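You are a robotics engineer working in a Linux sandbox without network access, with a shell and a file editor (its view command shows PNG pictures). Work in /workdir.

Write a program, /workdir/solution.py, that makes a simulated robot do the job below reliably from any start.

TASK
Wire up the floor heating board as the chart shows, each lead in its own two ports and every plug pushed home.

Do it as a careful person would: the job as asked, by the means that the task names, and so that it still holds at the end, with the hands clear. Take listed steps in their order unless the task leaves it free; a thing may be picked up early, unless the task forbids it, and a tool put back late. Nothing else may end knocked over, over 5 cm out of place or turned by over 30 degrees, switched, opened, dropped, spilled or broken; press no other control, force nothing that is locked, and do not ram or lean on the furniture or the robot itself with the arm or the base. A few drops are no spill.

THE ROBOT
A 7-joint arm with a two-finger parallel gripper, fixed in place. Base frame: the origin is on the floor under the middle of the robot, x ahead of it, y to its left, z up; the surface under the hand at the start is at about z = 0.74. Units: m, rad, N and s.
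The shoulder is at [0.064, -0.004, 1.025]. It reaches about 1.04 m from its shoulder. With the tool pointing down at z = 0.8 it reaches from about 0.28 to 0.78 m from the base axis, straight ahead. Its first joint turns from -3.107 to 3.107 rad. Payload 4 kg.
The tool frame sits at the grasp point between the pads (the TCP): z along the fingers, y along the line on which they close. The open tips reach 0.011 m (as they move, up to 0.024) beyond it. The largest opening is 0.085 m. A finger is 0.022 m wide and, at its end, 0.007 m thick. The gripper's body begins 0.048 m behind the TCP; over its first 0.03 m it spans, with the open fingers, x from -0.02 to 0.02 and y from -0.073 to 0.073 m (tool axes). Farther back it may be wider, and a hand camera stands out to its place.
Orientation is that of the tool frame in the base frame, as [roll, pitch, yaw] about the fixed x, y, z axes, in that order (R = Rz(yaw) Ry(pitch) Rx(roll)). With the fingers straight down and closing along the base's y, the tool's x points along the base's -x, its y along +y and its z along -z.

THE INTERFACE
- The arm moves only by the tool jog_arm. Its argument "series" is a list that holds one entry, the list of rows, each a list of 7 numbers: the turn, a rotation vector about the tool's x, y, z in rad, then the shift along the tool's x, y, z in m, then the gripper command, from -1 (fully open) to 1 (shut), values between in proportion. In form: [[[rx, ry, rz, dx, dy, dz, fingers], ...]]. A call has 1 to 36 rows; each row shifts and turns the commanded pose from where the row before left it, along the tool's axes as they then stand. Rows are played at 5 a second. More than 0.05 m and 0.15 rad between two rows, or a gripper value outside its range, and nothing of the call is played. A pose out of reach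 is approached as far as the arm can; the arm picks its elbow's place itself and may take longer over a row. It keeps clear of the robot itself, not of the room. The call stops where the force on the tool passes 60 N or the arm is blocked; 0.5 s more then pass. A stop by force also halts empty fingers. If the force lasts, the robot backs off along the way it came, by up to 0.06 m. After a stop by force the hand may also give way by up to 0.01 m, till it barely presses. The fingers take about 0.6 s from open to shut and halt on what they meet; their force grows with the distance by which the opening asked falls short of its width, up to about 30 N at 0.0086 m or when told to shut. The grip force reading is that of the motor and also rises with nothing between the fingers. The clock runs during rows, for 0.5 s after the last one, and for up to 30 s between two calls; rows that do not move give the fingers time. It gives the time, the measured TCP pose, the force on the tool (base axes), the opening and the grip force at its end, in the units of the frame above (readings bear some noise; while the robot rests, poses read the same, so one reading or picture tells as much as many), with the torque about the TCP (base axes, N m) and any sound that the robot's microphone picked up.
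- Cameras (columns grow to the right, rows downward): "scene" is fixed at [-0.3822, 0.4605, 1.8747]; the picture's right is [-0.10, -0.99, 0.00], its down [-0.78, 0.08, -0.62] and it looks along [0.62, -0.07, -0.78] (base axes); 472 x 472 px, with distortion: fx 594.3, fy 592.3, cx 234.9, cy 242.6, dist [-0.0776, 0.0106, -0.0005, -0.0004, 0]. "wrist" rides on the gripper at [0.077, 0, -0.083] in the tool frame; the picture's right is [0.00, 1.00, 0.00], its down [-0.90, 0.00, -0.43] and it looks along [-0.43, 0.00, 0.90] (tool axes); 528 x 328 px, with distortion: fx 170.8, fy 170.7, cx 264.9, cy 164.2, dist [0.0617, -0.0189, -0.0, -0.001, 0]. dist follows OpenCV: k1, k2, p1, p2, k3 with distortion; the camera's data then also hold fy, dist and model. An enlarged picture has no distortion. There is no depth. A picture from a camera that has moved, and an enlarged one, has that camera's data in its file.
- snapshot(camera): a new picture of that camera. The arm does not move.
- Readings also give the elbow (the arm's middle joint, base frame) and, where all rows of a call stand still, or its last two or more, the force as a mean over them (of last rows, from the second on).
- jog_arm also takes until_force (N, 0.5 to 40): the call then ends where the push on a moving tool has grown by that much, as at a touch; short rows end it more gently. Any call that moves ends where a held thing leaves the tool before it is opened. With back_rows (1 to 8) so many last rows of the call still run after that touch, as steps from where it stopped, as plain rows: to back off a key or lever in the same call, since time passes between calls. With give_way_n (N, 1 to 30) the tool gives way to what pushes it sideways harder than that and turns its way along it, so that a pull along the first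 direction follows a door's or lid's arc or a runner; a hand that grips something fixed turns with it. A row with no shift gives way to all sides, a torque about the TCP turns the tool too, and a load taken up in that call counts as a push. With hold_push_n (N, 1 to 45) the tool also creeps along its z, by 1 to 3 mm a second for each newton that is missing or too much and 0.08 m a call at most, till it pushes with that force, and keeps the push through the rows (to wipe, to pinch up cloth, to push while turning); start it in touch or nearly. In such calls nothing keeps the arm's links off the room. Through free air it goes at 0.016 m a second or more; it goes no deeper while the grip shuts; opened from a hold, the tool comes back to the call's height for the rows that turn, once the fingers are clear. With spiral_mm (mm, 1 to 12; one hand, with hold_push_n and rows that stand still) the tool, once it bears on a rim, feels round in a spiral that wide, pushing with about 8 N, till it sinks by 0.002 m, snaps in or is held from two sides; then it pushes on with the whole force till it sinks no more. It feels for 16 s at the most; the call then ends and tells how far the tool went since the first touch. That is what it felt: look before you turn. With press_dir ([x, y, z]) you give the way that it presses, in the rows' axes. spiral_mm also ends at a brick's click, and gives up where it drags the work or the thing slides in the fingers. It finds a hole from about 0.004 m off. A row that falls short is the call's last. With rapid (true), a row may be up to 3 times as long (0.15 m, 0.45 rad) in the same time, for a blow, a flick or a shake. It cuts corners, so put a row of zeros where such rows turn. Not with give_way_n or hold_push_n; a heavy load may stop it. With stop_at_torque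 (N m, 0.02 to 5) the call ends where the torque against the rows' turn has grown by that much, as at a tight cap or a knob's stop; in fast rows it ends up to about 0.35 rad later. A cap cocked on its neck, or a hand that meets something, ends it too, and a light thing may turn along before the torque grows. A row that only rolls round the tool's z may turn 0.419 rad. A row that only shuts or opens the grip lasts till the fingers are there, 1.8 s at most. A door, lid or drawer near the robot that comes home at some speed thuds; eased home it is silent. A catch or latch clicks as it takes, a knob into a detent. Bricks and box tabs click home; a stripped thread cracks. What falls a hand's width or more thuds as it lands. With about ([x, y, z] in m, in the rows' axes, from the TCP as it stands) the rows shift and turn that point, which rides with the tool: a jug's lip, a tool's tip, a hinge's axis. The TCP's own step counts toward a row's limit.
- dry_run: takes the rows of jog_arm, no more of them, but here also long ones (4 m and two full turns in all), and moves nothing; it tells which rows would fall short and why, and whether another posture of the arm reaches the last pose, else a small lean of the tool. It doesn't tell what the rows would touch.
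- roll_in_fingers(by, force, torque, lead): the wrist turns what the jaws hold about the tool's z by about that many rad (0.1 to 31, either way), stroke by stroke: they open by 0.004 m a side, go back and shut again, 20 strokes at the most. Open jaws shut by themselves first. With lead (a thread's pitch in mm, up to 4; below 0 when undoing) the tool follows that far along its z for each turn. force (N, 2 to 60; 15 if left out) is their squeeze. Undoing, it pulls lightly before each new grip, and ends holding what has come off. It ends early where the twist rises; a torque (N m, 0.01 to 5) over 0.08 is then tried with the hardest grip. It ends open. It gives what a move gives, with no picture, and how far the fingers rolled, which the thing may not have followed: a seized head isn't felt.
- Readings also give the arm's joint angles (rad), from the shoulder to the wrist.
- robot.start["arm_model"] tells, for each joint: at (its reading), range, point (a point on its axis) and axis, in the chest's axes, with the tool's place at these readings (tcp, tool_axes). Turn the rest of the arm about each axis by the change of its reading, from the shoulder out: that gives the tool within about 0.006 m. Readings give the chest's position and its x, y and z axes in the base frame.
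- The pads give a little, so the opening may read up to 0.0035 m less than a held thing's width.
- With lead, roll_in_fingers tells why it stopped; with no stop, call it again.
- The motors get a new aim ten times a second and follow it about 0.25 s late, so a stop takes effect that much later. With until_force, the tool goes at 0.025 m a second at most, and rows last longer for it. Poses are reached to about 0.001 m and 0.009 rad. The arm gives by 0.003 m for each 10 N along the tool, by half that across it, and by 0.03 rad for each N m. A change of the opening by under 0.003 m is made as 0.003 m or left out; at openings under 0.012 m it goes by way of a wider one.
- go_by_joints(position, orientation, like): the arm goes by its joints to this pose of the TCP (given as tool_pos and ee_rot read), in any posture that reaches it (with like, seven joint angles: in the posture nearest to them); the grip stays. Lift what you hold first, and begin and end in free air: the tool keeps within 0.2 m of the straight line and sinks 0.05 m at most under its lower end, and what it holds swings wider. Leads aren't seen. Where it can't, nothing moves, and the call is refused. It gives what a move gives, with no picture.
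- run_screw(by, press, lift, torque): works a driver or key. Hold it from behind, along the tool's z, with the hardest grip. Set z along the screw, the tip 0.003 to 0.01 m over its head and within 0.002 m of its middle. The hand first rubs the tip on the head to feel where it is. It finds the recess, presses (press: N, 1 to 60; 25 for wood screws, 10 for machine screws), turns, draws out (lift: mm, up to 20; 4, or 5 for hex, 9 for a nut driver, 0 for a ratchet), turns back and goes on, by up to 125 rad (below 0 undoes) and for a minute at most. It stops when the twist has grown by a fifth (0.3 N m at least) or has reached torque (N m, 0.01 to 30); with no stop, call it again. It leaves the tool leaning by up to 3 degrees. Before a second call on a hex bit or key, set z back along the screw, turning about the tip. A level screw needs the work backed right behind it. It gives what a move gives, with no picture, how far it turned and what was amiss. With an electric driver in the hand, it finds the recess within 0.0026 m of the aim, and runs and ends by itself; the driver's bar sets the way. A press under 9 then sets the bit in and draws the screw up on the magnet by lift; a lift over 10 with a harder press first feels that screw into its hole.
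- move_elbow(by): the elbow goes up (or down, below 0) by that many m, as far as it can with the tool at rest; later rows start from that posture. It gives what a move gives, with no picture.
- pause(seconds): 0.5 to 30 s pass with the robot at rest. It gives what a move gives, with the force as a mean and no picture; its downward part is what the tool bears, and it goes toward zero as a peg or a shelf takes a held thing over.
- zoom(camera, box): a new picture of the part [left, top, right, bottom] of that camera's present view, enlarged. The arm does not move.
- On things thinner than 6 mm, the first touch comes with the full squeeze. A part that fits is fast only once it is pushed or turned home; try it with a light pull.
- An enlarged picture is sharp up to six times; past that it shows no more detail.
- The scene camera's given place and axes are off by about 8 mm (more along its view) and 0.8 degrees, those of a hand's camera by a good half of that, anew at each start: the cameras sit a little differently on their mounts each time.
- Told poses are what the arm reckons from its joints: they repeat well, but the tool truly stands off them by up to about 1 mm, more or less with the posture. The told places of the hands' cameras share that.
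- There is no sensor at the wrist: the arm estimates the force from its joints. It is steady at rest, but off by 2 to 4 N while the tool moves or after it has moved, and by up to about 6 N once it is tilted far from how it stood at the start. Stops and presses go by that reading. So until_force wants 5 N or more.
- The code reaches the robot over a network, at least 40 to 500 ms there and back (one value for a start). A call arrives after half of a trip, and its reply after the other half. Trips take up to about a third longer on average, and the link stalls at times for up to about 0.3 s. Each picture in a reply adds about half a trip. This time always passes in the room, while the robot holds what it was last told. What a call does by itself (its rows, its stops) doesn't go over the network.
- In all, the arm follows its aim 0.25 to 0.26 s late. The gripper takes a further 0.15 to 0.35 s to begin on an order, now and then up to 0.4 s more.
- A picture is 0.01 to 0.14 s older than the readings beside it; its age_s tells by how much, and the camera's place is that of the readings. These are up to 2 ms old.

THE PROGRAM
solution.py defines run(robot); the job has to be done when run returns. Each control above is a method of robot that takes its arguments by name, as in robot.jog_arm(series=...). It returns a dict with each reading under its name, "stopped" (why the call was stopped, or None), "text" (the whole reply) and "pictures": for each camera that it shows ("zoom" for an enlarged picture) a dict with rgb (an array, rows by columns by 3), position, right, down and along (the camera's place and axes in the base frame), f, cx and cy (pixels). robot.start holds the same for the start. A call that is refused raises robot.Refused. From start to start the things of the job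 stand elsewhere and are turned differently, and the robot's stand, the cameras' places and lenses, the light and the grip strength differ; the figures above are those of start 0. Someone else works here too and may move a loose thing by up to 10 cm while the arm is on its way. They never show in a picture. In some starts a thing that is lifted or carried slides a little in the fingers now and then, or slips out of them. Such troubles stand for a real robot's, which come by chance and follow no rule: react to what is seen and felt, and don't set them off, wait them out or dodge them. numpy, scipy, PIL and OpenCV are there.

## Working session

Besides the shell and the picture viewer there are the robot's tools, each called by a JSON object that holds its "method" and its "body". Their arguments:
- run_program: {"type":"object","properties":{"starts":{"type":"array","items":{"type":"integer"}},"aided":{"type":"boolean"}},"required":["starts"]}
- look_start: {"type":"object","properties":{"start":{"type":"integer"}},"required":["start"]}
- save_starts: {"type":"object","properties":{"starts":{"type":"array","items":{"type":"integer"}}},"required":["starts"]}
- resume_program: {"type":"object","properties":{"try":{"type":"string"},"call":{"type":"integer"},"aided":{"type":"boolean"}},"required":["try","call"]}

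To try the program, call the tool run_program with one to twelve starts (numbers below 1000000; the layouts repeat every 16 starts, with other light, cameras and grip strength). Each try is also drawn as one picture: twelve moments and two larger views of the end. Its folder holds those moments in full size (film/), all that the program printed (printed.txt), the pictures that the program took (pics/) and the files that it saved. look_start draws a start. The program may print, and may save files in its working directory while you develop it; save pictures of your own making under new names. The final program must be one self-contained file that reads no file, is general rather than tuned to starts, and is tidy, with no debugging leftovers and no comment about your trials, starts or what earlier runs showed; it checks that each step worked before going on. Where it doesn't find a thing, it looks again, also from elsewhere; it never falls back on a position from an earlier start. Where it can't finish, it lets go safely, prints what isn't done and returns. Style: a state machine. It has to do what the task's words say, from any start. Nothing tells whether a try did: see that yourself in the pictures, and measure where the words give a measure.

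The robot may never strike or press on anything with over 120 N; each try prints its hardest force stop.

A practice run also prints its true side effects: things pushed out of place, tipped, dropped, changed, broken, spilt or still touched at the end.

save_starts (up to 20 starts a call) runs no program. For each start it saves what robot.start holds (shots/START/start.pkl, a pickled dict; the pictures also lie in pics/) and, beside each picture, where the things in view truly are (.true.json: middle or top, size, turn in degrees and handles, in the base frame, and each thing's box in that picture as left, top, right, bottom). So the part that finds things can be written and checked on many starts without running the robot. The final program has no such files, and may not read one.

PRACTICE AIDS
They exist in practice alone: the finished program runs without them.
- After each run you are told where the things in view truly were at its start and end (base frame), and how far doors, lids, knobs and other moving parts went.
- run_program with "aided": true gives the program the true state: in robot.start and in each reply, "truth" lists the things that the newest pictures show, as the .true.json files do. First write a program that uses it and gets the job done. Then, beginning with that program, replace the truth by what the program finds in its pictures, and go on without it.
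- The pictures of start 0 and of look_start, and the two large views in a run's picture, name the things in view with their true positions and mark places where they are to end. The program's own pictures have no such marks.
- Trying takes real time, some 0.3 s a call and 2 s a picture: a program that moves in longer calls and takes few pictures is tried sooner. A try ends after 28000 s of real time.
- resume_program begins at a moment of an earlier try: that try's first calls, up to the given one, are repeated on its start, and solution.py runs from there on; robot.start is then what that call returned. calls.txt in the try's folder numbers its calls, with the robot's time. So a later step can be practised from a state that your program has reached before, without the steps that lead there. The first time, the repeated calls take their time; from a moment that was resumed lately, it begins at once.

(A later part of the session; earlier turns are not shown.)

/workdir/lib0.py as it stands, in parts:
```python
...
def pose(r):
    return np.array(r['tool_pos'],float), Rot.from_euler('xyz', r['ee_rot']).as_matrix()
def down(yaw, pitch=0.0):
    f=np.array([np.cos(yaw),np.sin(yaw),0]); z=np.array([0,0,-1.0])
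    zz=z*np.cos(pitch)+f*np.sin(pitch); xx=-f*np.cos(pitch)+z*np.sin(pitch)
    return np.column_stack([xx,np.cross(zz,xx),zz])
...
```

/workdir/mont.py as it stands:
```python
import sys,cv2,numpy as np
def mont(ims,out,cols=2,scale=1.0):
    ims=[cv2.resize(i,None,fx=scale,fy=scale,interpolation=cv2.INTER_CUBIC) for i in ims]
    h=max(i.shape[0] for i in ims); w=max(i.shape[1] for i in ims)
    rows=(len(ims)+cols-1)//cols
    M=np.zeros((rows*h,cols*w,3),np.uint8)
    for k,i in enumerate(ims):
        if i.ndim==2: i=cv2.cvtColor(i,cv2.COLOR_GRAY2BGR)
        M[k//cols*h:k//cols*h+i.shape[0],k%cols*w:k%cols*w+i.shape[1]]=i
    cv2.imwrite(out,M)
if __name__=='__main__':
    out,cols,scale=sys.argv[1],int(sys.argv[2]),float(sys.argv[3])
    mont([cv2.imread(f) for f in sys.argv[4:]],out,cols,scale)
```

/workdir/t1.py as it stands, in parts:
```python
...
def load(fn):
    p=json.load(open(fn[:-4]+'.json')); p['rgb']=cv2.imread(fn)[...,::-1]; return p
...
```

```bash
cd /workdir; cat > p1.py <<'EOF'
"""Wires the floor heating board as its chart shows.

The program is a state machine (class Job).  It finds the board, measures its ports (which also
calibrates the hand camera), reads the chart and the port labels, and then takes one plug after
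another to its port, checking every step by sight and by touch.
"""
import itertools
from dataclasses import dataclass

import cv2
import numpy as np
from scipy.optimize import least_squares, linear_sum_assignment
from scipy.spatial.transform import Rotation

UP = np.array([0.0, 0.0, 1.0])

# The board.  Its frame has the origin in the middle port, x into the board, y to the left, z up.
PORT_Y = np.array([0.300, 0.235, 0.170, 0.092, 0.046, 0.0, -0.046, -0.092, -0.187, -0.297])
BOX_PORTS = (3, 4, 5, 6, 7)
DEVICE_PORTS = (0, 1, 2, 8, 9)
PORT_HEIGHT = 0.046
PORT_RADIUS = 0.0034
LABEL_HEIGHT = 0.0225
CAP_X, CAP_Z = 0.047, 0.050
TABLE_Z = 0.74

# A plug.  Its frame has the origin in the middle of the body and x along the pin.
BODY_LENGTH, BODY_WIDTH, BODY_ROUNDING = 0.028, 0.016, 0.003
BOOT_LENGTH, BOOT_RADII = 0.010, (0.0048, 0.0031)
PIN_LENGTH = 0.010
CORD_RADIUS = 0.002
COLOURS = ("red", "blue", "yellow", "green", "black")

# The hand and the arm.
MAX_GAP = 0.085
FINGER_REACH = 0.024
FINGER_WIDTH, FINGER_THICKNESS = 0.022, 0.007
CAMERA_IN_TOOL = np.array([0.077, 0.0, -0.083])


# ---------------------------------------------------------------- geometry

@dataclass
class Pose:
    """A rigid frame: origin p and axes R (as columns)."""
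    p: np.ndarray
    R: np.ndarray

    def __call__(self, points):
        return np.asarray(points, float) @ self.R.T + self.p

    def __matmul__(self, other):
        return Pose(self(other.p), self.R @ other.R)

    def local(self, points):
        return (np.asarray(points, float) - self.p) @ self.R

    def inverse(self):
        return Pose(-self.p @ self.R, self.R.T)

    def shifted(self, by):
        return Pose(self.p + by, self.R)

    @property
    def heading(self):
        return np.arctan2(self.R[1, 0], self.R[0, 0])


def rotation(yaw=0.0, pitch=0.0, roll=0.0):
    return Rotation.from_euler("xyz", [roll, pitch, yaw]).as_matrix()


def hand_axes(heading, lean=0.0, roll=0.0):
    """Fingers down and the camera looking along heading; lean points the fingers ahead."""
    return rotation(heading, 0.0, roll) @ rotation(0.0, np.pi - lean)


def wrap(angle):
    return (angle + np.pi) % (2 * np.pi) - np.pi


def angle_between(A, B):
    return Rotation.from_matrix(A.T @ B).magnitude()


def disc(diameter):
    size = int(diameter) // 2 * 2 + 1
    return cv2.getStructuringElement(cv2.MORPH_ELLIPSE, (size, size))


def blobs(mask, least=1):
    """The connected parts of a mask, each as an array of (column, row)."""
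    count, labels, stats, _ = cv2.connectedComponentsWithStats(mask.astype(np.uint8))
    found = []
    for i in range(1, count):
        x, y, w, h, area = stats[i]
        if area >= least:
            rows, columns = np.nonzero(labels[y:y + h, x:x + w] == i)
            found.append(np.column_stack([columns + x, rows + y]).astype(np.float32))
    return found


class Grid:
    """A raster on a plane: columns run along across, rows along down."""

    def __init__(self, centre, across, down, size, cell):
        self.across, self.down, self.cell = across, down, cell
        self.columns, self.rows = (int(round(s / cell)) + 1 for s in size)
        self.corner = centre - cell * (across * (self.columns - 1) + down * (self.rows - 1)) / 2

    def point(self, cells):
        cells = np.asarray(cells, float)
        return self.corner + self.cell * (cells[..., :1] * self.across + cells[..., 1:] * self.down)

    def cells(self, points):
        offset = (np.asarray(points) - self.corner) / self.cell
        return np.stack([offset @ self.across, offset @ self.down], -1)

    def points(self):
        return self.point(np.stack(np.meshgrid(np.arange(self.columns), np.arange(self.rows)), -1))


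# ---------------------------------------------------------------- cameras

class View:
    """An undistorted picture with its camera; mount is the camera's offset from its told pose."""

    def __init__(self, picture, mount=None, tool=None):
        self.f, self.centre = picture["f"], np.array([picture["cx"], picture["cy"]])
        self.rgb = np.asarray(picture["rgb"], np.float32)
        if "dist" in picture:
            told = np.array([[self.f, 0, self.centre[0]], [0, picture["fy"], self.centre[1]], [0, 0, 1]])
            ideal = told.copy()
            ideal[1, 1] = self.f
            self.rgb = cv2.undistort(self.rgb, told, np.asarray(picture["dist"], float), None, ideal)
        axes = np.column_stack([picture["right"], picture["down"], picture["along"]])
        self.told = Pose(np.asarray(picture["position"], float), Rotation.from_matrix(axes).as_matrix())
        self.tool = tool
        self.set_mount(mount)

    def set_mount(self, mount):
        self.camera = self.told if mount is None else self.told @ mount

    def project(self, points):
        local = self.camera.local(points)
        return local[..., :2] / np.maximum(local[..., 2:], 1e-3) * self.f + self.centre

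    def hit(self, pixels, origin, normal):
        """Where the rays of these pixels meet a plane."""
        flat = (np.asarray(pixels, float) - self.centre) / self.f
        rays = np.concatenate([flat, np.ones_like(flat[..., :1])], -1) @ self.camera.R.T
        return self.camera.p + rays * ((origin - self.camera.p) @ normal / (rays @ normal))[..., None]

    def scale(self, points):
        """Pixels per metre at these points."""
        return self.f / self.camera.local(points)[..., 2]

    def holds(self, pixels, margin=0):
        rows, columns = self.rgb.shape[:2]
        u, v = pixels[..., 0], pixels[..., 1]
        return (u >= margin) & (v >= margin) & (u <= columns - 1 - margin) & (v <= rows - 1 - margin)

    def rectify(self, grid, image=None):
        return sample(self.rgb if image is None else image, self.project(grid.points()))


def sample(image, pixels):
    pixels = np.clip(pixels, -1e4, 1e4).astype(np.float32)
    return cv2.remap(image, pixels[..., 0], pixels[..., 1], cv2.INTER_LINEAR)


def colour_masks(rgb, reference):
    """A mask for each lead colour; reference is the colour of the table or of white paper."""
    r, g, b = np.moveaxis(np.log((rgb + 6.0) / (reference + 6.0)), -1, 0)
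    brightest = np.maximum(np.maximum(r, g), b)
    masks = {
        "red": (r - g > 0.6) & (r - b > 0.45) & (b - g > -0.3),
        "blue": (b - r > 0.85) & (b - g > 0.3),
        "yellow": (g - b > 0.6) & (r - g < 0.55) & (r - g > -0.1),
        "green": (g - r > 0.45) & (g - b > 0.1),
    }
    masks = {name: mask & (brightest > -1.7) for name, mask in masks.items()}
    masks["black"] = (brightest < -0.75) & ~np.any(list(masks.values()), axis=0)
    return masks


def bright_colour(rgb):
    """The prevailing colour of the lighter part of a picture."""
    pixels = rgb.reshape(-1, 3)
    light = pixels.sum(1)
    return np.median(pixels[light >= np.percentile(light, 55)], axis=0)


# ---------------------------------------------------------------- the board

def find_board(view):
    """A rough pose of the board, from the row of three round blue actuator caps, or None."""
    level = UP * (TABLE_Z + PORT_HEIGHT + CAP_Z)
    r, g, b = np.moveaxis(np.log((view.rgb + 6.0) / (bright_colour(view.rgb) + 6.0)), -1, 0)
    caps = []
    for pixels in blobs((b - r > 0.7) & (b - g > 0.2) & (b > -1.2), least=10):
        points = view.hit(pixels, level, UP)
        spread = 4 * np.sqrt(np.linalg.eigvalsh(np.cov(points[:, :2].T)).clip(0))
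        if spread[0] > 0.012 and spread[1] < 0.042 and view.scale(points[0]) > 0:
            caps.append(points.mean(0))
    pitch = PORT_Y[0] - PORT_Y[1]
    best, least = None, 0.014
    for first, middle, last in itertools.permutations(caps, 3):
        span = np.linalg.norm(first - last)
        left = (first - last) / span
        ahead = np.cross(left, UP)
        misfit = abs(span - 2 * pitch) + np.linalg.norm(first + last - 2 * middle)
        if misfit < least and ahead @ middle > 0:
            origin = (first + middle + last) / 3 - CAP_X * ahead - PORT_Y[1] * left - CAP_Z * UP
            best, least = Pose(origin, np.column_stack([ahead, left, UP])), misfit
    return best
EOF
cat > t2.py <<'EOF'
import pickle
from p1 import *
np.set_printoptions(precision=3,suppress=True,linewidth=170)
for s in range(16):
    d=pickle.load(open(f'shots/{s}/start.pkl','rb'))
    for cam in ('scene','wrist'):
        b=find_board(View(d['pictures'][cam]))
        if b is None: print(s,cam,None,end='   ')
        else:
            t=b([-0.016,-0.297,0]); k=b([-0.016,0.3,0])
            print(s,cam,b.p[:2],round(np.degrees(b.heading),1),'r therm %.3f kit %.3f'%(np.hypot(t[0]-0.06,t[1]),np.hypot(k[0]-0.06,k[1])),end='   ')
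    print()
EOF
python3 t2.py
```

```text
0 scene [0.528 0.381] 44.8 r therm 0.684 kit 0.632   0 wrist [0.535 0.389] 45.2 r therm 0.695 kit 0.640   
1 scene [0.629 0.406] 44.5 r therm 0.788 kit 0.701   1 wrist None   
2 scene None   2 wrist None   
3 scene [0.443 0.414] 45.0 r therm 0.612 kit 0.635   3 wrist None   
4 scene None   4 wrist [0.57 0.34] 44.5 r therm 0.717 kit 0.614   
5 scene None   5 wrist [0.58 0.28] 45.6 r therm 0.724 kit 0.562   
6 scene [0.456 0.499] 44.2 r therm 0.652 kit 0.724   6 wrist [0.471 0.45 ] 45.5 r therm 0.653 kit 0.675   
7 scene [0.586 0.264] 45.4 r therm 0.728 kit 0.553   7 wrist [0.571 0.273] 45.7 r therm 0.714 kit 0.550   
8 scene [0.56 0.34] 44.8 r therm 0.708 kit 0.609   8 wrist [0.575 0.344] 44.3 r therm 0.722 kit 0.622   
9 scene [0.507 0.316] 45.1 r therm 0.653 kit 0.563   9 wrist [0.499 0.341] 44.5 r therm 0.646 kit 0.585   
10 scene [0.516 0.316] 45.2 r therm 0.662 kit 0.566   10 wrist [0.506 0.343] 44.5 r therm 0.654 kit 0.590   
11 scene None   11 wrist None   
12 scene [0.489 0.439] 45.4 r therm 0.666 kit 0.670   12 wrist None   
13 scene [0.466 0.422] 46.0 r therm 0.641 kit 0.644   13 wrist [0.466 0.454] 45.1 r therm 0.648 kit 0.679   
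14 scene [0.474 0.395] 45.5 r therm 0.639 kit 0.623   14 wrist None   
15 scene [0.464 0.382] 44.7 r therm 0.622 kit 0.611   15 wrist None   
```

```bash
cd /workdir; cat > t2.py <<'EOF'
import pickle
from p1 import *
np.set_printoptions(precision=3,suppress=True,linewidth=170)
for s,cam in ((2,'scene'),(4,'scene'),(5,'scene'),(11,'scene'),(6,'scene'),(8,'scene'),(1,'wrist'),(12,'wrist')):
    d=pickle.load(open(f'shots/{s}/start.pkl','rb')); view=View(d['pictures'][cam])
    r, g, b = np.moveaxis(np.log((view.rgb + 6.0) / (bright_colour(view.rgb) + 6.0)), -1, 0)
    print(s,cam,bright_colour(view.rgb))
    for px in blobs((b - r > 0.55) & (b - g > 0.15) & (b > -1.2), least=5):
        points = view.hit(px, UP*0.836, UP); i=px.astype(int)
        if len(px)<200: print('   ',len(px),points.mean(0)[:2],4000 * np.sqrt(np.linalg.eigvalsh(np.cov(points[:, :2].T)).clip(0)),(b-r)[i[:,1],i[:,0]].max().round(2),(b-g)[i[:,1],i[:,0]].max().round(2))
EOF
python3 t2.py
```

```text
2 scene [175.922 167.625 144.125]
    8 [-0.298  0.576] [11.134 24.483] 0.56 0.3
    6 [-0.285  0.588] [11.244 17.934] 0.57 0.3
    14 [0.415 0.612] [16.527 18.823] 0.84 0.49
    19 [0.46  0.566] [18.889 20.368] 0.88 0.52
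    22 [0.504 0.52 ] [18.789 20.63 ] 0.92 0.53
    47 [0.333 0.44 ] [24.695 31.428] 1.22 0.68
    56 [0.403 0.372] [23.235 32.44 ] 1.24 0.66
4 scene [218.812 193.273 158.473]
    10 [-0.328  0.652] [13.258 16.869] 0.58 0.31
    16 [-0.339  0.636] [13.246 25.335] 0.57 0.32
    31 [0.452 0.557] [19.448 20.35 ] 1.02 0.57
    36 [0.497 0.509] [18.78  22.627] 1.02 0.55
    74 [0.331 0.371] [17.054 44.408] 1.22 0.68
    58 [0.43 0.35] [14.876 37.309] 1.24 0.68
    6 [0.265 0.25 ] [ 3.371 18.237] 0.6 0.42
5 scene [213.85  201.172 168.719]
    9 [-0.584  0.883] [ 8.518 82.751] 0.56 0.31
    12 [-0.454  0.754] [  7.808 120.594] 0.56 0.3
    23 [-0.281  0.518] [21.616 43.56 ] 0.57 0.31
    5 [-0.258  0.543] [ 9.759 22.857] 0.57 0.31
    20 [-0.312  0.489] [24.834 31.572] 0.59 0.31
    15 [0.388 0.507] [17.284 21.046] 0.88 0.52
    19 [0.435 0.461] [17.237 24.51 ] 0.91 0.51
    21 [0.481 0.413] [18.028 23.696] 0.95 0.55
    56 [0.355 0.221] [24.874 35.932] 1.27 0.69
    61 [0.443 0.171] [23.971 35.172] 1.27 0.71
    7 [0.342 0.051] [ 3.681 22.846] 0.63 0.44
11 scene [172.125 161.234 136.594]
    137 [0.826 0.774] [ 31.336 276.19 ] 1.21 0.67
    13 [0.388 0.668] [15.976 20.993] 0.84 0.5
    16 [0.435 0.62 ] [18.289 20.009] 0.88 0.52
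    17 [0.481 0.574] [17.314 20.361] 0.88 0.52
    48 [0.277 0.476] [26.015 31.909] 1.23 0.66
    60 [0.323 0.388] [25.488 32.601] 1.27 0.69
6 scene [188.637 177.398 143.529]
    30 [0.278 0.749] [21.163 27.115] 1.02 0.57
    34 [0.326 0.699] [21.024 26.769] 0.99 0.56
    62 [0.175 0.59 ] [27.791 34.247] 1.27 0.68
    40 [0.374 0.649] [21.507 27.297] 1.03 0.58
    78 [0.239 0.509] [27.474 35.053] 1.28 0.68
8 scene [201.38  191.    158.762]
    89 [0.474 0.495] [21.518 24.165] 1.05 0.57
    102 [0.429 0.54 ] [22.083 24.011] 1.06 0.58
    120 [0.383 0.586] [22.711 24.155] 1.09 0.58
1 wrist [140.981 134.906 118.   ]
    79 [0.325 0.414] [13.12  32.561] 1.18 0.68
    65 [0.408 0.388] [15.482 30.511] 1.23 0.7
    61 [0.457 0.581] [21.509 23.693] 1.09 0.61
12 wrist [175.908 172.562 160.562]
    26 [0.28  0.275] [ 3.018 23.678] 0.98 0.56
    5 [0.284 0.295] [1.594 8.2  ] 0.57 0.42
    176 [0.29  0.361] [12.749 35.322] 1.23 0.66
    174 [0.825 0.676] [ 29.877 190.152] 1.25 0.63
```

```bash
cd /workdir; sed -i 's/blobs((b - r > 0.7) \& (b - g > 0.2) \& (b > -1.2), least=10)/blobs((b - r > 0.58) \& (b - g > 0.15) \& (b > -1.2), least=8)/; s/spread\[0\] > 0.012 and spread\[1\] < 0.042/spread[0] > 0.011 and spread[1] < 0.036/' p1.py
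cat > p2.py <<'EOF'


def face_grid(board, y, z, size, cell):
    """A raster on the plane of the ports, upright as seen from the front."""
    return Grid(board([0.0, y, z]), -board.R[:, 1], -UP, size, cell)


def port_likeness(view, grid, ring):
    """How much each cell looks like a port: a dark dot or, on a dark face, a light ring."""
    half = int(0.0065 / grid.cell)
    radius = np.hypot(*np.mgrid[-half:half + 1, -half:half + 1]) * grid.cell
    if ring:
        template = np.exp(-0.5 * ((radius - 0.0037) / 0.0004) ** 2)
    else:
        template = np.clip((radius - PORT_RADIUS) / grid.cell + 0.5, 0, 1)
    blur = 0.7 / (view.scale(grid.point([grid.columns / 2, grid.rows / 2])) * grid.cell)
    template = cv2.GaussianBlur(template.astype(np.float32), (0, 0), max(blur, 0.5))
    likeness = cv2.matchTemplate(view.rectify(grid).mean(2), template, cv2.TM_CCOEFF_NORMED)
    return np.pad(likeness, half, constant_values=-1)


def spot_port(view, board, index, within):
    """The point on the plane of the ports at which this picture shows a port, or None."""
    grid = face_grid(board, PORT_Y[index], 0.0, (2 * within + 0.014,) * 2, 0.00025)
    if view.scale(board([0, PORT_Y[index], 0])) <= 0:
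        return None
    for ring, needed in ((False, 0.85), (True, 0.7)):
        likeness = port_likeness(view, grid, ring)
        _, best, _, (column, row) = cv2.minMaxLoc(likeness)
        near = likeness[row - 1:row + 2, column - 1:column + 2]
        if best > needed and near.min() > 0:
            bend = [2 * best - near[1, 0] - near[1, 2], 2 * best - near[0, 1] - near[2, 1]]
            slope = [near[1, 2] - near[1, 0], near[2, 1] - near[0, 1]]
            point = grid.point([column, row] + np.divide(slope, 2 * np.maximum(bend, 1e-6)))
            if view.holds(view.project(point), 0.006 * view.scale(point)):
                return point
    return None


def match_port_row(view, rough):
    """Finds the row of ports near a rough board pose; gives the board's pose, or None."""
    grid = face_grid(rough, 0.0, 0.0, (0.84, 0.16), 0.0006)
    likeness = port_likeness(view, grid, ring=False)
    rows, columns = np.nonzero((likeness > 0.72) & (likeness == cv2.dilate(likeness, disc(15))))
    pixels = view.project(grid.point(np.column_stack([columns, rows])))
    dots = rough.local(view.hit(pixels[view.holds(pixels, 4)], rough.p, UP))[:, :2] @ [1, 1j]
    best, most = None, 6
    for a, b in itertools.permutations(dots, 2):
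        for i, j in itertools.combinations(range(len(PORT_Y)), 2):
            turn = (a - b) / (1j * (PORT_Y[i] - PORT_Y[j]))
            if j - i < 4 or abs(abs(turn) - 1) > 0.07 or abs(np.angle(turn)) > 0.3:
                continue
            expected = a + 1j * turn * (PORT_Y - PORT_Y[i])
            votes = np.clip(1 - (np.abs(expected[:, None] - dots).min(1) / 0.005) ** 2, 0, 1).sum()
            if votes > most:
                origin = a - 1j * turn * PORT_Y[i]
                best, most = Pose(np.array([origin.real, origin.imag, 0]), rotation(np.angle(turn))), votes
    return None if best is None else rough @ best


def adjust(board, sightings):
    """Fits the board's pose and the hand camera's mount to sightings (view, port index, pixel).

    Gives the board, the mount and the typical misfit in metres."""
    def unpack(x):
        return (Pose(board.p + x[:3], rotation(board.heading + x[3])),
                Pose(x[4:7], Rotation.from_rotvec(x[7:10]).as_matrix()))

    def misfits(x):
        fitted, mount = unpack(x)
        errors = []
        for view, index, pixel in sightings:
            view.set_mount(mount)
            port = fitted([0, PORT_Y[index], 0])
            errors.append((view.project(port) - pixel) / view.scale(port) / 0.0003)
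        height = (fitted.p[2] - TABLE_Z - PORT_HEIGHT) / 0.005
        return np.concatenate(errors + [x[4:7] / 0.01, x[7:10] / 0.02, [height]])

    fit = least_squares(misfits, np.zeros(10), loss="soft_l1", f_scale=2.0, x_scale=0.001)
    return *unpack(fit.x), 0.0003 * np.median(np.abs(misfits(fit.x)[:-7]))


# ---------------------------------------------------------------- the robot

class Hand:
    """Moves the tool by poses in the base frame and takes pictures with its camera."""

    def __init__(self, robot):
        self.robot, self.reply, self.gap = robot, robot.start, MAX_GAP
        self.aim = self.pose
        self.lens = robot.start["pictures"]["wrist"]
        self.mount = None
        self.camera_in_tool = self.pose.inverse() @ View(self.lens).told
        model = robot.start["arm_model"]
        shoulder, elbow, wrist = (np.array(model["point"][i]) for i in (1, 3, 5))
        self.shoulder = np.array(robot.start["chest position"]) + shoulder
        self.arm_length = np.linalg.norm(elbow - shoulder) + np.linalg.norm(wrist - elbow)
        self.hand_length = np.linalg.norm(np.array(model["tcp"]) - wrist)

    @property
    def pose(self):
        axes = Rotation.from_euler("xyz", self.reply["ee_rot"]).as_matrix()
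        return Pose(np.array(self.reply["tool_pos"], float), axes)

    @property
    def force(self):
        return np.array(self.reply.get("mean force", self.reply["force"]), float)

    def reaches(self, pose):
        wrist = pose([0, 0, -self.hand_length])
        return np.linalg.norm(wrist - self.shoulder) < 0.955 * self.arm_length

    def stand(self, tool_point, target, heading, lean=0.0, more_lean=0.5):
        """The least tilted pose within reach that brings a point of the tool to a target."""
        tilts = itertools.product(np.arange(0, more_lean + 0.01, 0.04), np.arange(-0.36, 0.37, 0.04))
        for extra, roll in sorted(tilts, key=lambda tilt: tilt[0] ** 2 + 4 * tilt[1] ** 2):
            axes = hand_axes(heading, lean + extra, roll)
            pose = Pose(target - axes @ tool_point, axes)
            if self.reaches(pose):
                return pose
        return None

    def move(self, *poses, gap=None, step=0.04, rest=1, **options):
        """Goes through the poses in straight lines; tells whether it got to the end."""
        self.gap = self.gap if gap is None else gap
        grip = 1 - 2 * self.gap / MAX_GAP
        rows = []
        for goal in poses:
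            shift = goal.p - self.aim.p
            turn = Rotation.from_matrix(self.aim.R.T @ goal.R).as_rotvec()
            count = int(max(np.linalg.norm(shift) / step, np.linalg.norm(turn) / 0.13)) + 1
            for i in range(count):
                axes = self.aim.R @ Rotation.from_rotvec(turn * i / count).as_matrix()
                rows.append([*turn / count, *shift @ axes / count, grip])
            self.aim = goal
        rows = np.array(rows + [[0, 0, 0, 0, 0, 0, grip]] * rest, float).tolist()
        for first in range(0, len(rows), 36):
            self.reply = self.robot.jog_arm(series=[rows[first:first + 36]], **options)
            if self.reply["stopped"]:
                self.aim = self.pose
                return False
        return True

    def settle(self, goal, within=0.0008):
        """In free air: takes out what is left between the measured pose and the goal."""
        for _ in range(3):
            if np.linalg.norm(self.pose.p - goal.p) < within and angle_between(self.pose.R, goal.R) < 0.015:
                return True
            self.aim = self.pose
            if not self.move(goal):
                return False
        return np.linalg.norm(self.pose.p - goal.p) < within + 0.001

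    def free_the_wrist(self, goal):
        """Takes the posture in which the last joint is mid-range while the camera looks outward."""
        joints = list(self.reply["joint angles"])
        like = joints[:4] + [-2.8, -abs(joints[5]), 0.0]
        orientation = Rotation.from_matrix(goal.R).as_euler("xyz")
        self.reply = self.robot.go_by_joints(position=goal.p.tolist(), orientation=orientation.tolist(), like=like)
        self.aim = self.pose

    def look(self, target, zoom):
        """An enlarged picture around a point of the base frame."""
        camera = self.pose @ self.camera_in_tool
        local = (camera if self.mount is None else camera @ self.mount).local(target)
        size = np.array(self.lens["rgb"].shape[1::-1], float)
        centre = local[:2] / local[2] * self.lens["f"] + [self.lens["cx"], self.lens["cy"]]
        corner = np.clip(centre - size / zoom / 2, 0, size - size / zoom)
        box = [int(round(v)) for v in (*corner, *(corner + size / zoom))]
        reply = self.robot.zoom(camera="wrist", box=box)
        return View(reply["pictures"]["zoom"], self.mount, self.pose)


def sight(distance, angle):
    """The point of the tool frame at this distance from the camera and this angle ahead of z."""
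    return CAMERA_IN_TOOL + distance * np.array([-np.sin(angle), 0.0, np.cos(angle)])
EOF
cat > dev.py <<'EOF'


# ======== development recorder (not part of the final program)
import pickle as _pickle, time as _time
class _Recorder:
    def __init__(s, robot):
        s._r = robot; s.start = robot.start; s.Refused = robot.Refused; s.log = [('start', {}, robot.start)]
    def __getattr__(s, name):
        fn = getattr(s._r, name)
        def call(**kw):
            r = fn(**kw); s.log.append((name, kw, r))
            extra = [x for x in r['text'].split('\n') if x.startswith('heard')]
            if r.get('stopped') or extra: print('      [call %d %s t=%s] %s %s' % (len(s.log) - 1, name, r.get('time'), r.get('stopped'), extra))
            return r
        return call
_run = run
def run(robot):
    rec = _Recorder(robot); globals()['REC'] = rec
    try: _run(rec)
    finally: _pickle.dump(rec.log, open('log.pkl', 'wb'))
EOF
cat > c1.py <<'EOF'

def run(robot):
    np.set_printoptions(precision=4,suppress=True,linewidth=170)
    hand=Hand(robot)
    board=find_board(View(robot.start['pictures']['scene'])) or find_board(View(robot.start['pictures']['wrist']))
    print('rough',None if board is None else board.p)
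    if board is None: return
    high=Pose(board([-0.2,0,0])*[1,1,0]+UP*1.12,hand_axes(board.heading))
    hand.move(Pose(hand.pose.p*[1,1,0]+UP*1.12,hand.pose.R))
    hand.free_the_wrist(high); print(hand.reply['joint angles'])
    hand.move(hand.stand(sight(0.33,0.38),board.p,board.heading,0.45))
    view=hand.look(board.p,1.15); print(hand.reply['joint angles'])
    board=match_port_row(view,board); print('row',None if board is None else (board.p,np.degrees(board.heading)))
    if board is None: return
    S=[]
    def add(view,within):
        nonlocal board
        n=[]
        for i in range(10):
            p=spot_port(view,board,i,within)
            if p is not None: S.append((view,i,view.project(p))); n.append(i)
        board,hand.mount,mis=adjust(board,S)
        print(n,board.p,round(np.degrees(board.heading),2),hand.mount.p*1000,Rotation.from_matrix(hand.mount.R).as_rotvec(),round(mis*1000,2),hand.reply['joint angles'])
    add(view,0.012)
    for y,turn,lean,pt,z in ((0.235,0,0.5,sight(0.25,0.47),3.4),(0.15,0.6,0,sight(0.23,0.85),2.6),(0.05,-0.6,0,sight(0.23,0.85),2.6),(0,0,0.5,sight(0.25,0.47),3.4),(-0.05,0.6,0,sight(0.23,0.85),2.6),(-0.14,-0.6,0,sight(0.23,0.85),2.6),(-0.245,0,0.5,sight(0.25,0.47),3.4)):
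        t=board([0,y,0])
        hand.move(hand.stand(pt,t,board.heading+turn,lean)); add(hand.look(t,z),0.010)
    for y in (-0.18,0.18):
        t=board([-0.17,y,-0.046]); hand.move(hand.stand(sight(0.33,0),t,board.heading),gap=0.028); hand.look(board([-0.13,y,-0.046]),1.6)
    t=board([0.27,0,0.09])
    hand.move(hand.stand(sight(0.40,0.15),t,board.heading,0.6)); hand.look(t,1.4); hand.look(t,2.4); print(hand.pose.p,hand.reply['joint angles'])
    t=board([-0.17,0,-0.046]); hand.move(hand.stand(sight(0.33,0),t,board.heading))
EOF
cat p1.py p2.py c1.py dev.py > solution.py; python3 -c "import solution"
```

```text
(no output)
```

{"method": "run_program", "body": {"starts": [1,6]}}

```text
start 1: the program ran to its end; ended at 44 s after 26 calls; force stops 0; side effects: none; picture: runs/007_start1/film.png
truly, at the start (base frame, m): red lead middle [0.424, 0.18, 0.741]; red plug middle [0.408, 0.301, 0.748], turned -20.0 degrees; red plug middle [0.513, 0.262, 0.748], turned -20.0 degrees; blue lead middle [0.377, 0.322, 0.743]; blue plug middle [0.355, 0.442, 0.748], turned -17.0 degrees; blue plug middle [0.462, 0.409, 0.748], turned -17.0 degrees; yellow lead middle [0.602, 0.171, 0.743]; yellow plug middle [0.642, 0.286, 0.748], turned -46.0 degrees; yellow plug middle [0.719, 0.205, 0.748], turned -46.0 degrees; green lead middle [0.657, -0.045, 0.742]; green plug middle [0.712, 0.064, 0.748], turned -54.0 degrees; green plug middle [0.778, -0.027, 0.748], turned -54.0 degrees; black lead middle [0.652, 0.11, 0.744]; black plug middle [0.682, 0.235, 0.748], turned -37.0 degrees; black plug middle [0.759, 0.152, 0.748], turned -36.0 degrees
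truly, at the end (base frame, m): red lead middle [0.424, 0.18, 0.741]; red plug middle [0.408, 0.301, 0.748], turned -20.0 degrees; red plug middle [0.513, 0.262, 0.748], turned -20.0 degrees; blue lead middle [0.377, 0.322, 0.743]; blue plug middle [0.355, 0.442, 0.748], turned -17.0 degrees; blue plug middle [0.462, 0.409, 0.748], turned -17.0 degrees; yellow lead middle [0.602, 0.171, 0.743]; yellow plug middle [0.642, 0.286, 0.748], turned -46.0 degrees; yellow plug middle [0.719, 0.205, 0.748], turned -46.0 degrees; green lead middle [0.657, -0.045, 0.742]; green plug middle [0.712, 0.064, 0.748], turned -54.0 degrees; green plug middle [0.778, -0.027, 0.748], turned -54.0 degrees; black lead middle [0.652, 0.11, 0.744]; black plug middle [0.682, 0.235, 0.748], turned -37.0 degrees; black plug middle [0.759, 0.152, 0.748], turned -36.0 degrees; wiring chart middle [0.93, 0.461, 0.873], turned -34.0 degrees
rough [0.6273 0.4052 0.786 ]
[0.218, 0.534, -0.688, 1.014, -2.812, -1.686, -0.024]
[-0.173, 0.679, -1.148, 1.705, -2.255, -0.799, -0.511]
row (array([0.6367, 0.3381, 0.786 ]), np.float64(44.11923985045365))
[0, 1, 2, 3, 4, 5, 6, 7, 8] [0.6452 0.3407 0.7848] 44.53 [ 0.0088  3.9224 -3.1586] [-0.0043 -0.0043 -0.0053] 0.02 [-0.173, 0.679, -1.148, 1.705, -2.255, -0.799, -0.511]
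[0, 1, 2] [0.6381 0.3369 0.7851] 44.86 [ 0.3096 -2.163  -9.8132] [-0.0085  0.0016 -0.0086] 0.05 [0.401, 0.654, -0.806, 1.876, -1.918, -0.588, -1.208]
[1, 2, 3] [0.6406 0.3461 0.7854] 44.71 [ 5.5369  3.7051 -3.3781] [-0.0069  0.0002 -0.0067] 0.08 [0.169, 1.096, -1.157, 1.264, -2.166, -1.374, 0.108]
[2, 3, 4, 5, 6, 7] [0.6425 0.3449 0.7827] 44.67 [ 3.5055  2.1132 -1.1534] [-0.0066 -0.0003 -0.0061] 0.07 [0.258, 1.011, -0.941, 1.239, -2.349, -1.272, -1.004]
[3, 4, 5, 6, 7] [0.6426 0.3456 0.7843] 44.97 [ 2.9691  1.5434 -2.0209] [-0.0123  0.0034 -0.0092] 0.16 [-0.255, 0.853, -1.094, 1.785, -1.976, -0.628, -0.586]
[4, 5, 6, 7] [0.6425 0.3456 0.784 ] 44.95 [ 3.1351  1.5314 -1.823 ] [-0.0114  0.0032 -0.0088] 0.13 [-0.019, 1.194, -1.155, 0.948, -2.121, -1.484, 0.562]
[7, 8] [0.6425 0.3457 0.7841] 44.95 [ 3.0902  1.6436 -1.8729] [-0.0115  0.0034 -0.0089] 0.13 [0.028, 1.115, -0.972, 0.99, -2.288, -1.395, -0.625]
[8, 9] [0.6425 0.3457 0.7842] 44.96 [ 3.0577  1.639  -1.9051] [-0.0115  0.0036 -0.009 ] 0.13 [-0.499, 1.164, -1.271, 1.241, -2.129, -0.955, 0.161]
[0.7127 0.4134 1.1342] [0.223, 0.911, -1.133, 0.634, -2.272, -1.244, -0.035]

start 6: the program ran to its end; ended at 43 s after 26 calls; force stops 0; side effects: none; picture: runs/007_start6/film.png
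truly, at the start (base frame, m): red lead middle [0.233, 0.311, 0.742]; red plug middle [0.302, 0.412, 0.748], turned -62.0 degrees; red plug middle [0.355, 0.313, 0.748], turned -62.0 degrees; blue lead middle [0.081, 0.569, 0.743]; blue plug middle [0.131, 0.68, 0.748], turned -51.0 degrees; blue plug middle [0.201, 0.593, 0.748], turned -51.0 degrees; yellow lead middle [0.331, 0.347, 0.743]; yellow plug middle [0.387, 0.456, 0.748], turned -55.0 degrees; yellow plug middle [0.452, 0.365, 0.748], turned -55.0 degrees; green lead middle [0.458, 0.135, 0.744]; green plug middle [0.483, 0.255, 0.748], turned -39.0 degrees; green plug middle [0.57, 0.185, 0.748], turned -39.0 degrees; black lead middle [0.397, 0.18, 0.743]; black plug middle [0.434, 0.296, 0.748], turned -45.0 degrees; black plug middle [0.513, 0.217, 0.748], turned -45.0 degrees
truly, at the end (base frame, m): red lead middle [0.233, 0.311, 0.742]; red plug middle [0.302, 0.412, 0.748], turned -62.0 degrees; red plug middle [0.355, 0.313, 0.748], turned -62.0 degrees; blue lead middle [0.081, 0.569, 0.743]; blue plug middle [0.131, 0.68, 0.748], turned -51.0 degrees; blue plug middle [0.201, 0.593, 0.748], turned -51.0 degrees; yellow lead middle [0.331, 0.347, 0.743]; yellow plug middle [0.387, 0.456, 0.748], turned -55.0 degrees; yellow plug middle [0.452, 0.365, 0.748], turned -55.0 degrees; green lead middle [0.458, 0.135, 0.744]; green plug middle [0.483, 0.255, 0.748], turned -39.0 degrees; green plug middle [0.57, 0.185, 0.748], turned -39.0 degrees; black lead middle [0.397, 0.18, 0.743]; black plug middle [0.434, 0.296, 0.748], turned -45.0 degrees; black plug middle [0.513, 0.217, 0.748], turned -45.0 degrees; wiring chart middle [0.586, 0.695, 0.873], turned -41.0 degrees
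rough [0.4549 0.4972 0.786 ]
[0.742, 0.316, -0.325, 1.258, -3.04, -1.581, -0.284]
[0.471, 0.349, -0.679, 1.908, -2.513, -0.609, -0.77]
row (array([0.4684, 0.455 , 0.786 ]), np.float64(45.24558751362219))
[0, 1, 2, 3, 4, 5, 6, 7, 8, 9] [0.4681 0.4562 0.7859] 45.01 [ 0.0027  0.4105 -0.3326] [-0.0004  0.0019  0.0023] 0.03 [0.471, 0.349, -0.679, 1.908, -2.513, -0.609, -0.77]
[0, 1, 2] [0.4652 0.4548 0.786 ] 45.2 [ 0.1797 -2.442  -2.9736] [-0.0036  0.0047  0.0002] 0.03 [1.138, 0.613, -0.426, 1.759, -2.126, -0.644, -1.454]
[0, 1, 2, 3, 4] [0.4625 0.453  0.7874] 44.94 [ 1.7054  0.6963 -5.5744] [0.0092 0.001  0.0033] 0.07 [0.541, 0.97, -0.995, 1.395, -2.32, -1.223, -0.225]
[2, 3, 4, 5, 6] [0.4661 0.4514 0.7834] 44.83 [-1.9665 -1.5783 -1.9007] [0.0087 0.0006 0.0049] 0.1 [0.665, 0.86, -0.726, 1.398, -2.546, -1.11, -1.302]
[3, 4, 5, 6, 7] [0.4661 0.4518 0.7844] 44.99 [-2.3072 -1.8001 -2.4421] [0.0056 0.0026 0.003 ] 0.14 [0.403, 0.504, -0.637, 2.059, -1.955, -0.372, -1.187]
[3, 4, 5, 6, 7] [0.466  0.4516 0.7843] 44.92 [-2.165  -1.6755 -2.3982] [0.0067 0.0018 0.0038] 0.11 [0.117, 1.002, -1.093, 1.445, -2.238, -1.25, 0.077]
[7, 8] [0.466  0.4516 0.7843] 44.93 [-2.2095 -1.6425 -2.3976] [0.0067 0.0019 0.0038] 0.1 [0.241, 0.874, -0.827, 1.463, -2.463, -1.107, -1.018]
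[8, 9] [0.466  0.4516 0.7845] 44.96 [-2.3196 -1.6349 -2.5323] [0.0063 0.0024 0.0033] 0.12 [-0.414, 0.785, -1.058, 1.871, -2.11, -0.52, -0.382]
[0.5422 0.5272 1.1416] [0.464, 0.719, -0.962, 0.922, -2.32, -1.178, -0.436]
```

```bash
cd /workdir; python3 mont.py v/a.png 3 1 runs/007_start1/pics/*zoom*.png
```

```text
(no output)
```

View /workdir/v/a.png

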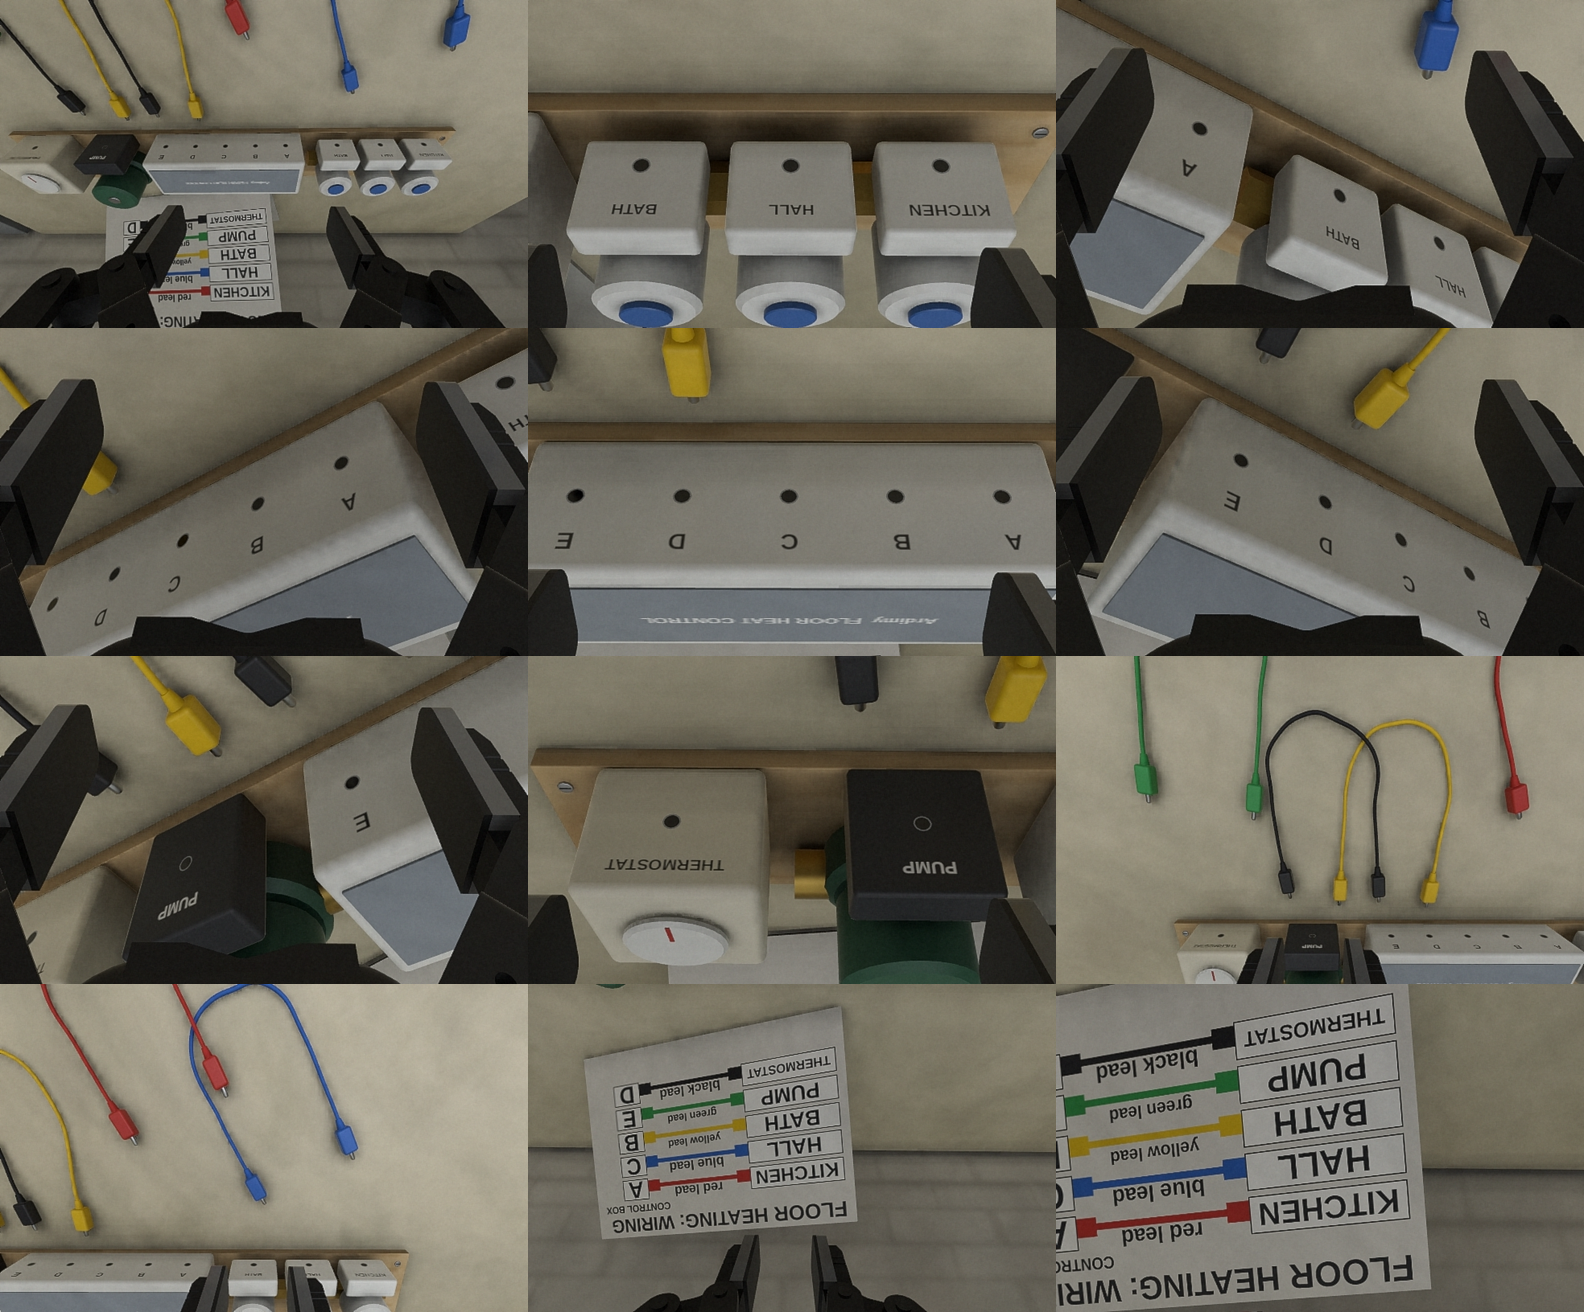

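```bash
cd /workdir; sed -i 's|height = (fitted.p\[2\] - TABLE_Z - PORT_HEIGHT) / 0.005|height = (fitted.p[2] - TABLE_Z - PORT_HEIGHT) / 0.0004|' p2.py
cat > p3.py <<'EOF'


# ---------------------------------------------------------------- reading

def lettering(grey, widest_gap):
    """The writing in the middle of a patch, cut to its outline, light on dark; or None."""
    ink = np.abs(grey - np.median(grey))
    rows, columns = ink.shape
    middle = ink[:, columns * 3 // 8:columns * 5 // 8]
    ink = np.clip(ink / max(np.percentile(middle, 98), 1.0), 0, 1)
    parts = [p for p in blobs(ink > 0.5, least=6)
             if p.min() > 0 and p[:, 0].max() < columns - 1 and p[:, 1].max() < rows - 1]
    mask = np.zeros(ink.shape, np.uint8)
    for part in parts:
        mask[tuple(part.astype(int).T[::-1])] = 1
    words = blobs(cv2.dilate(mask, np.ones((3, widest_gap), np.uint8)))
    if not words:
        return None
    left, top, width, height = cv2.boundingRect(max(words, key=len))
    x, y, width, height = cv2.boundingRect(mask[top:top + height, left:left + width])
    return ink[top + y:top + y + height, left + x:left + x + width]


def read_label(view, board, index):
    """The writing above a port."""
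    width = 0.024 if index in BOX_PORTS else 0.064
    grid = face_grid(board, PORT_Y[index], LABEL_HEIGHT, (width, 0.014), 0.00025)
    return lettering(view.rectify(grid).mean(2), 13)


def writing_likeness(a, b):
    """Near 1 where two cut-out writings say the same, whatever their size and weight."""
    aspects = [w.shape[1] / w.shape[0] for w in (a, b)]
    size = (int(24 * np.mean(aspects)), 24)
    a, b = (cv2.GaussianBlur(np.pad(cv2.resize(w, size, interpolation=cv2.INTER_AREA), 2), (0, 0), 1.2)
            for w in (a, b))
    return np.corrcoef(a.ravel(), b.ravel())[0, 1] - 0.3 * abs(np.log(aspects[0] / aspects[1]))


def pair_writings(these, those):
    """For each of these, the index of the same writing among those; None if in doubt."""
    if any(w is None for w in these + those):
        return None
    likeness = np.array([[writing_likeness(a, b) for b in those] for a in these])
    rows, columns = linear_sum_assignment(likeness, maximize=True)
    totals = sorted(likeness[rows, order].sum() for order in itertools.permutations(columns))
    sure = likeness[rows, columns].min() > 0.55 and totals[-1] - totals[-2] > 0.2
    return columns if sure else None


def chart_bars(view, board):
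    """The two ends (device side first) of each coloured bar of the chart, in pixels."""
    masks = colour_masks(view.rgb, bright_colour(view.rgb))
    bars = {}
    for colour in COLOURS[:4]:
        for pixels in sorted(blobs(masks[colour], least=60), key=len, reverse=True):
            centre = pixels.mean(0)
            axis = np.linalg.svd(pixels - centre, full_matrices=False)[2]
            along, across = ((pixels - centre) @ axis.T).T
            ends = np.array([pixels[along < along.min() + 0.11 * np.ptp(along)].mean(0),
                             pixels[along > along.max() - 0.11 * np.ptp(along)].mean(0)])
            places = board.local(view.hit(ends, board.p + 0.08 * UP, UP))
            if 5 < np.ptp(along) / (np.ptp(across) + 1) < 14 and places[:, 0].min() > 0.1:
                bars[colour] = ends[np.argsort(-places[:, 1])]
                break
    return bars


def read_chart(view, board):
    """The rows of the chart as {colour: (device name, socket letter)}, or None."""
    bars = chart_bars(view, board)
    if len(bars) < 4:
        return None
    across = sum(right - left for left, right in bars.values())
    order = sorted(bars, key=lambda colour: bars[colour].mean(0) @ [-across[1], across[0]])
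    length, pitch = 200, 50
    columns, rows = np.meshgrid(np.arange(-230.0, 290), np.arange(-0.5 * pitch, 4.5 * pitch))
    sheet = np.stack([columns, rows], -1)
    for black_row in range(5):
        colours = order[:black_row] + ["black"] + order[black_row:]
        drawn = np.array([[x, pitch * colours.index(c)] for c in order for x in (0, length)], float)
        seen = np.concatenate([bars[c] for c in order]).astype(float)
        to_picture, _ = cv2.findHomography(drawn, seen)
        if to_picture is None or np.abs(cv2.perspectiveTransform(drawn[None], to_picture)[0] - seen).max() > 3:
            continue
        pixels = cv2.perspectiveTransform(sheet, to_picture)
        lines = sample(view.rgb, pixels).mean(2).reshape(5, pitch, -1)
        black_bar = lines[black_row, pitch // 2 - 2:pitch // 2 + 2, 230:230 + length]
        if view.holds(pixels).all() and np.percentile(black_bar, 90) < 0.5 * np.median(lines):
            return {colour: (lettering(line[5:-5, 20:212], 17), lettering(line[5:-5, 448:492], 3))
                    for colour, line in zip(colours, lines)}
    return None


def wiring_plan(chart, labels):
    """The two ports of each colour, or None if the chart's words can't be told apart."""
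    devices, sockets = (pair_writings([chart[colour][side] for colour in COLOURS], [labels[i] for i in ports])
                        for side, ports in enumerate((DEVICE_PORTS, BOX_PORTS)))
    if devices is None or sockets is None:
        return None
    return {colour: sorted((DEVICE_PORTS[d], BOX_PORTS[s])) for colour, d, s in zip(COLOURS, devices, sockets)}
EOF
cat p1.py p2.py p3.py > core.py; cat > t3.py <<'EOF'
import pickle,sys
import core
from core import *
from mont import mont
np.set_printoptions(precision=3,suppress=True,linewidth=170)
def setup(run):
    L=pickle.load(open(run+'/log.pkl','rb'))
    V=[View(r['pictures']['zoom']) for n,k,r in L if n=='zoom']
    board=find_board(View(L[0][2]['pictures']['scene'])) or find_board(View(L[0][2]['pictures']['wrist']))
    board=match_port_row(V[0],board); S=[]; mount=None
    for v in V[:8]:
        v.set_mount(mount)
        for i in range(10):
            p=spot_port(v,board,i,0.011)
            if p is not None: S.append((v,i,v.project(p)))
        board,mount,mis=adjust(board,S)
    for v in V: v.set_mount(mount)
    return L,V,board,mount,mis
if __name__=='__main__':
  ims=[]
  for run in sys.argv[1:]:
    L,V,board,mount,mis=setup(run); print(run,board.p,np.degrees(board.heading),mount.p*1000,mis*1000)
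    orig=core.lettering
    def spy(g,w):
        r=orig(g,w); ims.append(cv2.resize(g,None,fx=1,fy=1).astype(np.uint8)); ims.append(np.zeros((5,5),np.uint8) if r is None else (r*255).astype(np.uint8)); return r
    core.lettering=spy
    labels=[read_label(V[[1,1,1,4,4,4,4,4,7,7][i]],board,i) for i in range(10)]
    chart=read_chart(V[10],board); core.lettering=orig
    if chart:
        for side,ports in enumerate((DEVICE_PORTS,BOX_PORTS)):
            try: print(np.array([[writing_likeness(chart[c][side],labels[i]) for i in ports] for c in COLOURS]))
            except Exception as e: print(e)
        print(wiring_plan(chart,labels))
  mont(ims,'v/a.png',6,1)
EOF
python3 t3.py runs/007_start1 runs/007_start6
```

```text
runs/007_start1 [0.643 0.346 0.785] 44.96164543808324 [ 3.016  2.062 -2.342] 0.12992457441467525
[[ 0.133 -0.079  0.017  0.089  0.024]
 [-0.189  0.952  0.528  0.201 -0.025]
 [-0.053  0.483  0.99   0.246  0.011]
 [ 0.036  0.194  0.198  0.923 -0.099]
 [ 0.023 -0.147 -0.075  0.159  0.348]]
'NoneType' object has no attribute 'shape'
None
runs/007_start6 [0.466 0.452 0.785] 44.961201370790484 [-2.299 -1.329 -2.888] 0.13730386091166039
[[ 0.051 -0.068  0.103  0.191 -0.037]
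 [-0.257  0.009 -0.033 -0.112 -0.503]
 [-0.062  0.458  0.972  0.173 -0.019]
 [-0.05   0.032  0.168  0.036 -0.255]
 [-0.116 -0.061 -0.014 -0.097  0.931]]
[[-0.353 -0.478 -0.609 -0.654 -0.693]
 [-0.215 -0.217 -0.346 -0.371 -0.39 ]
 [-0.047 -0.067  0.235  0.047 -0.15 ]
 [-0.31  -0.413 -0.555 -0.59  -0.63 ]
 [-0.24  -0.324 -0.452 -0.493 -0.515]]
None
```

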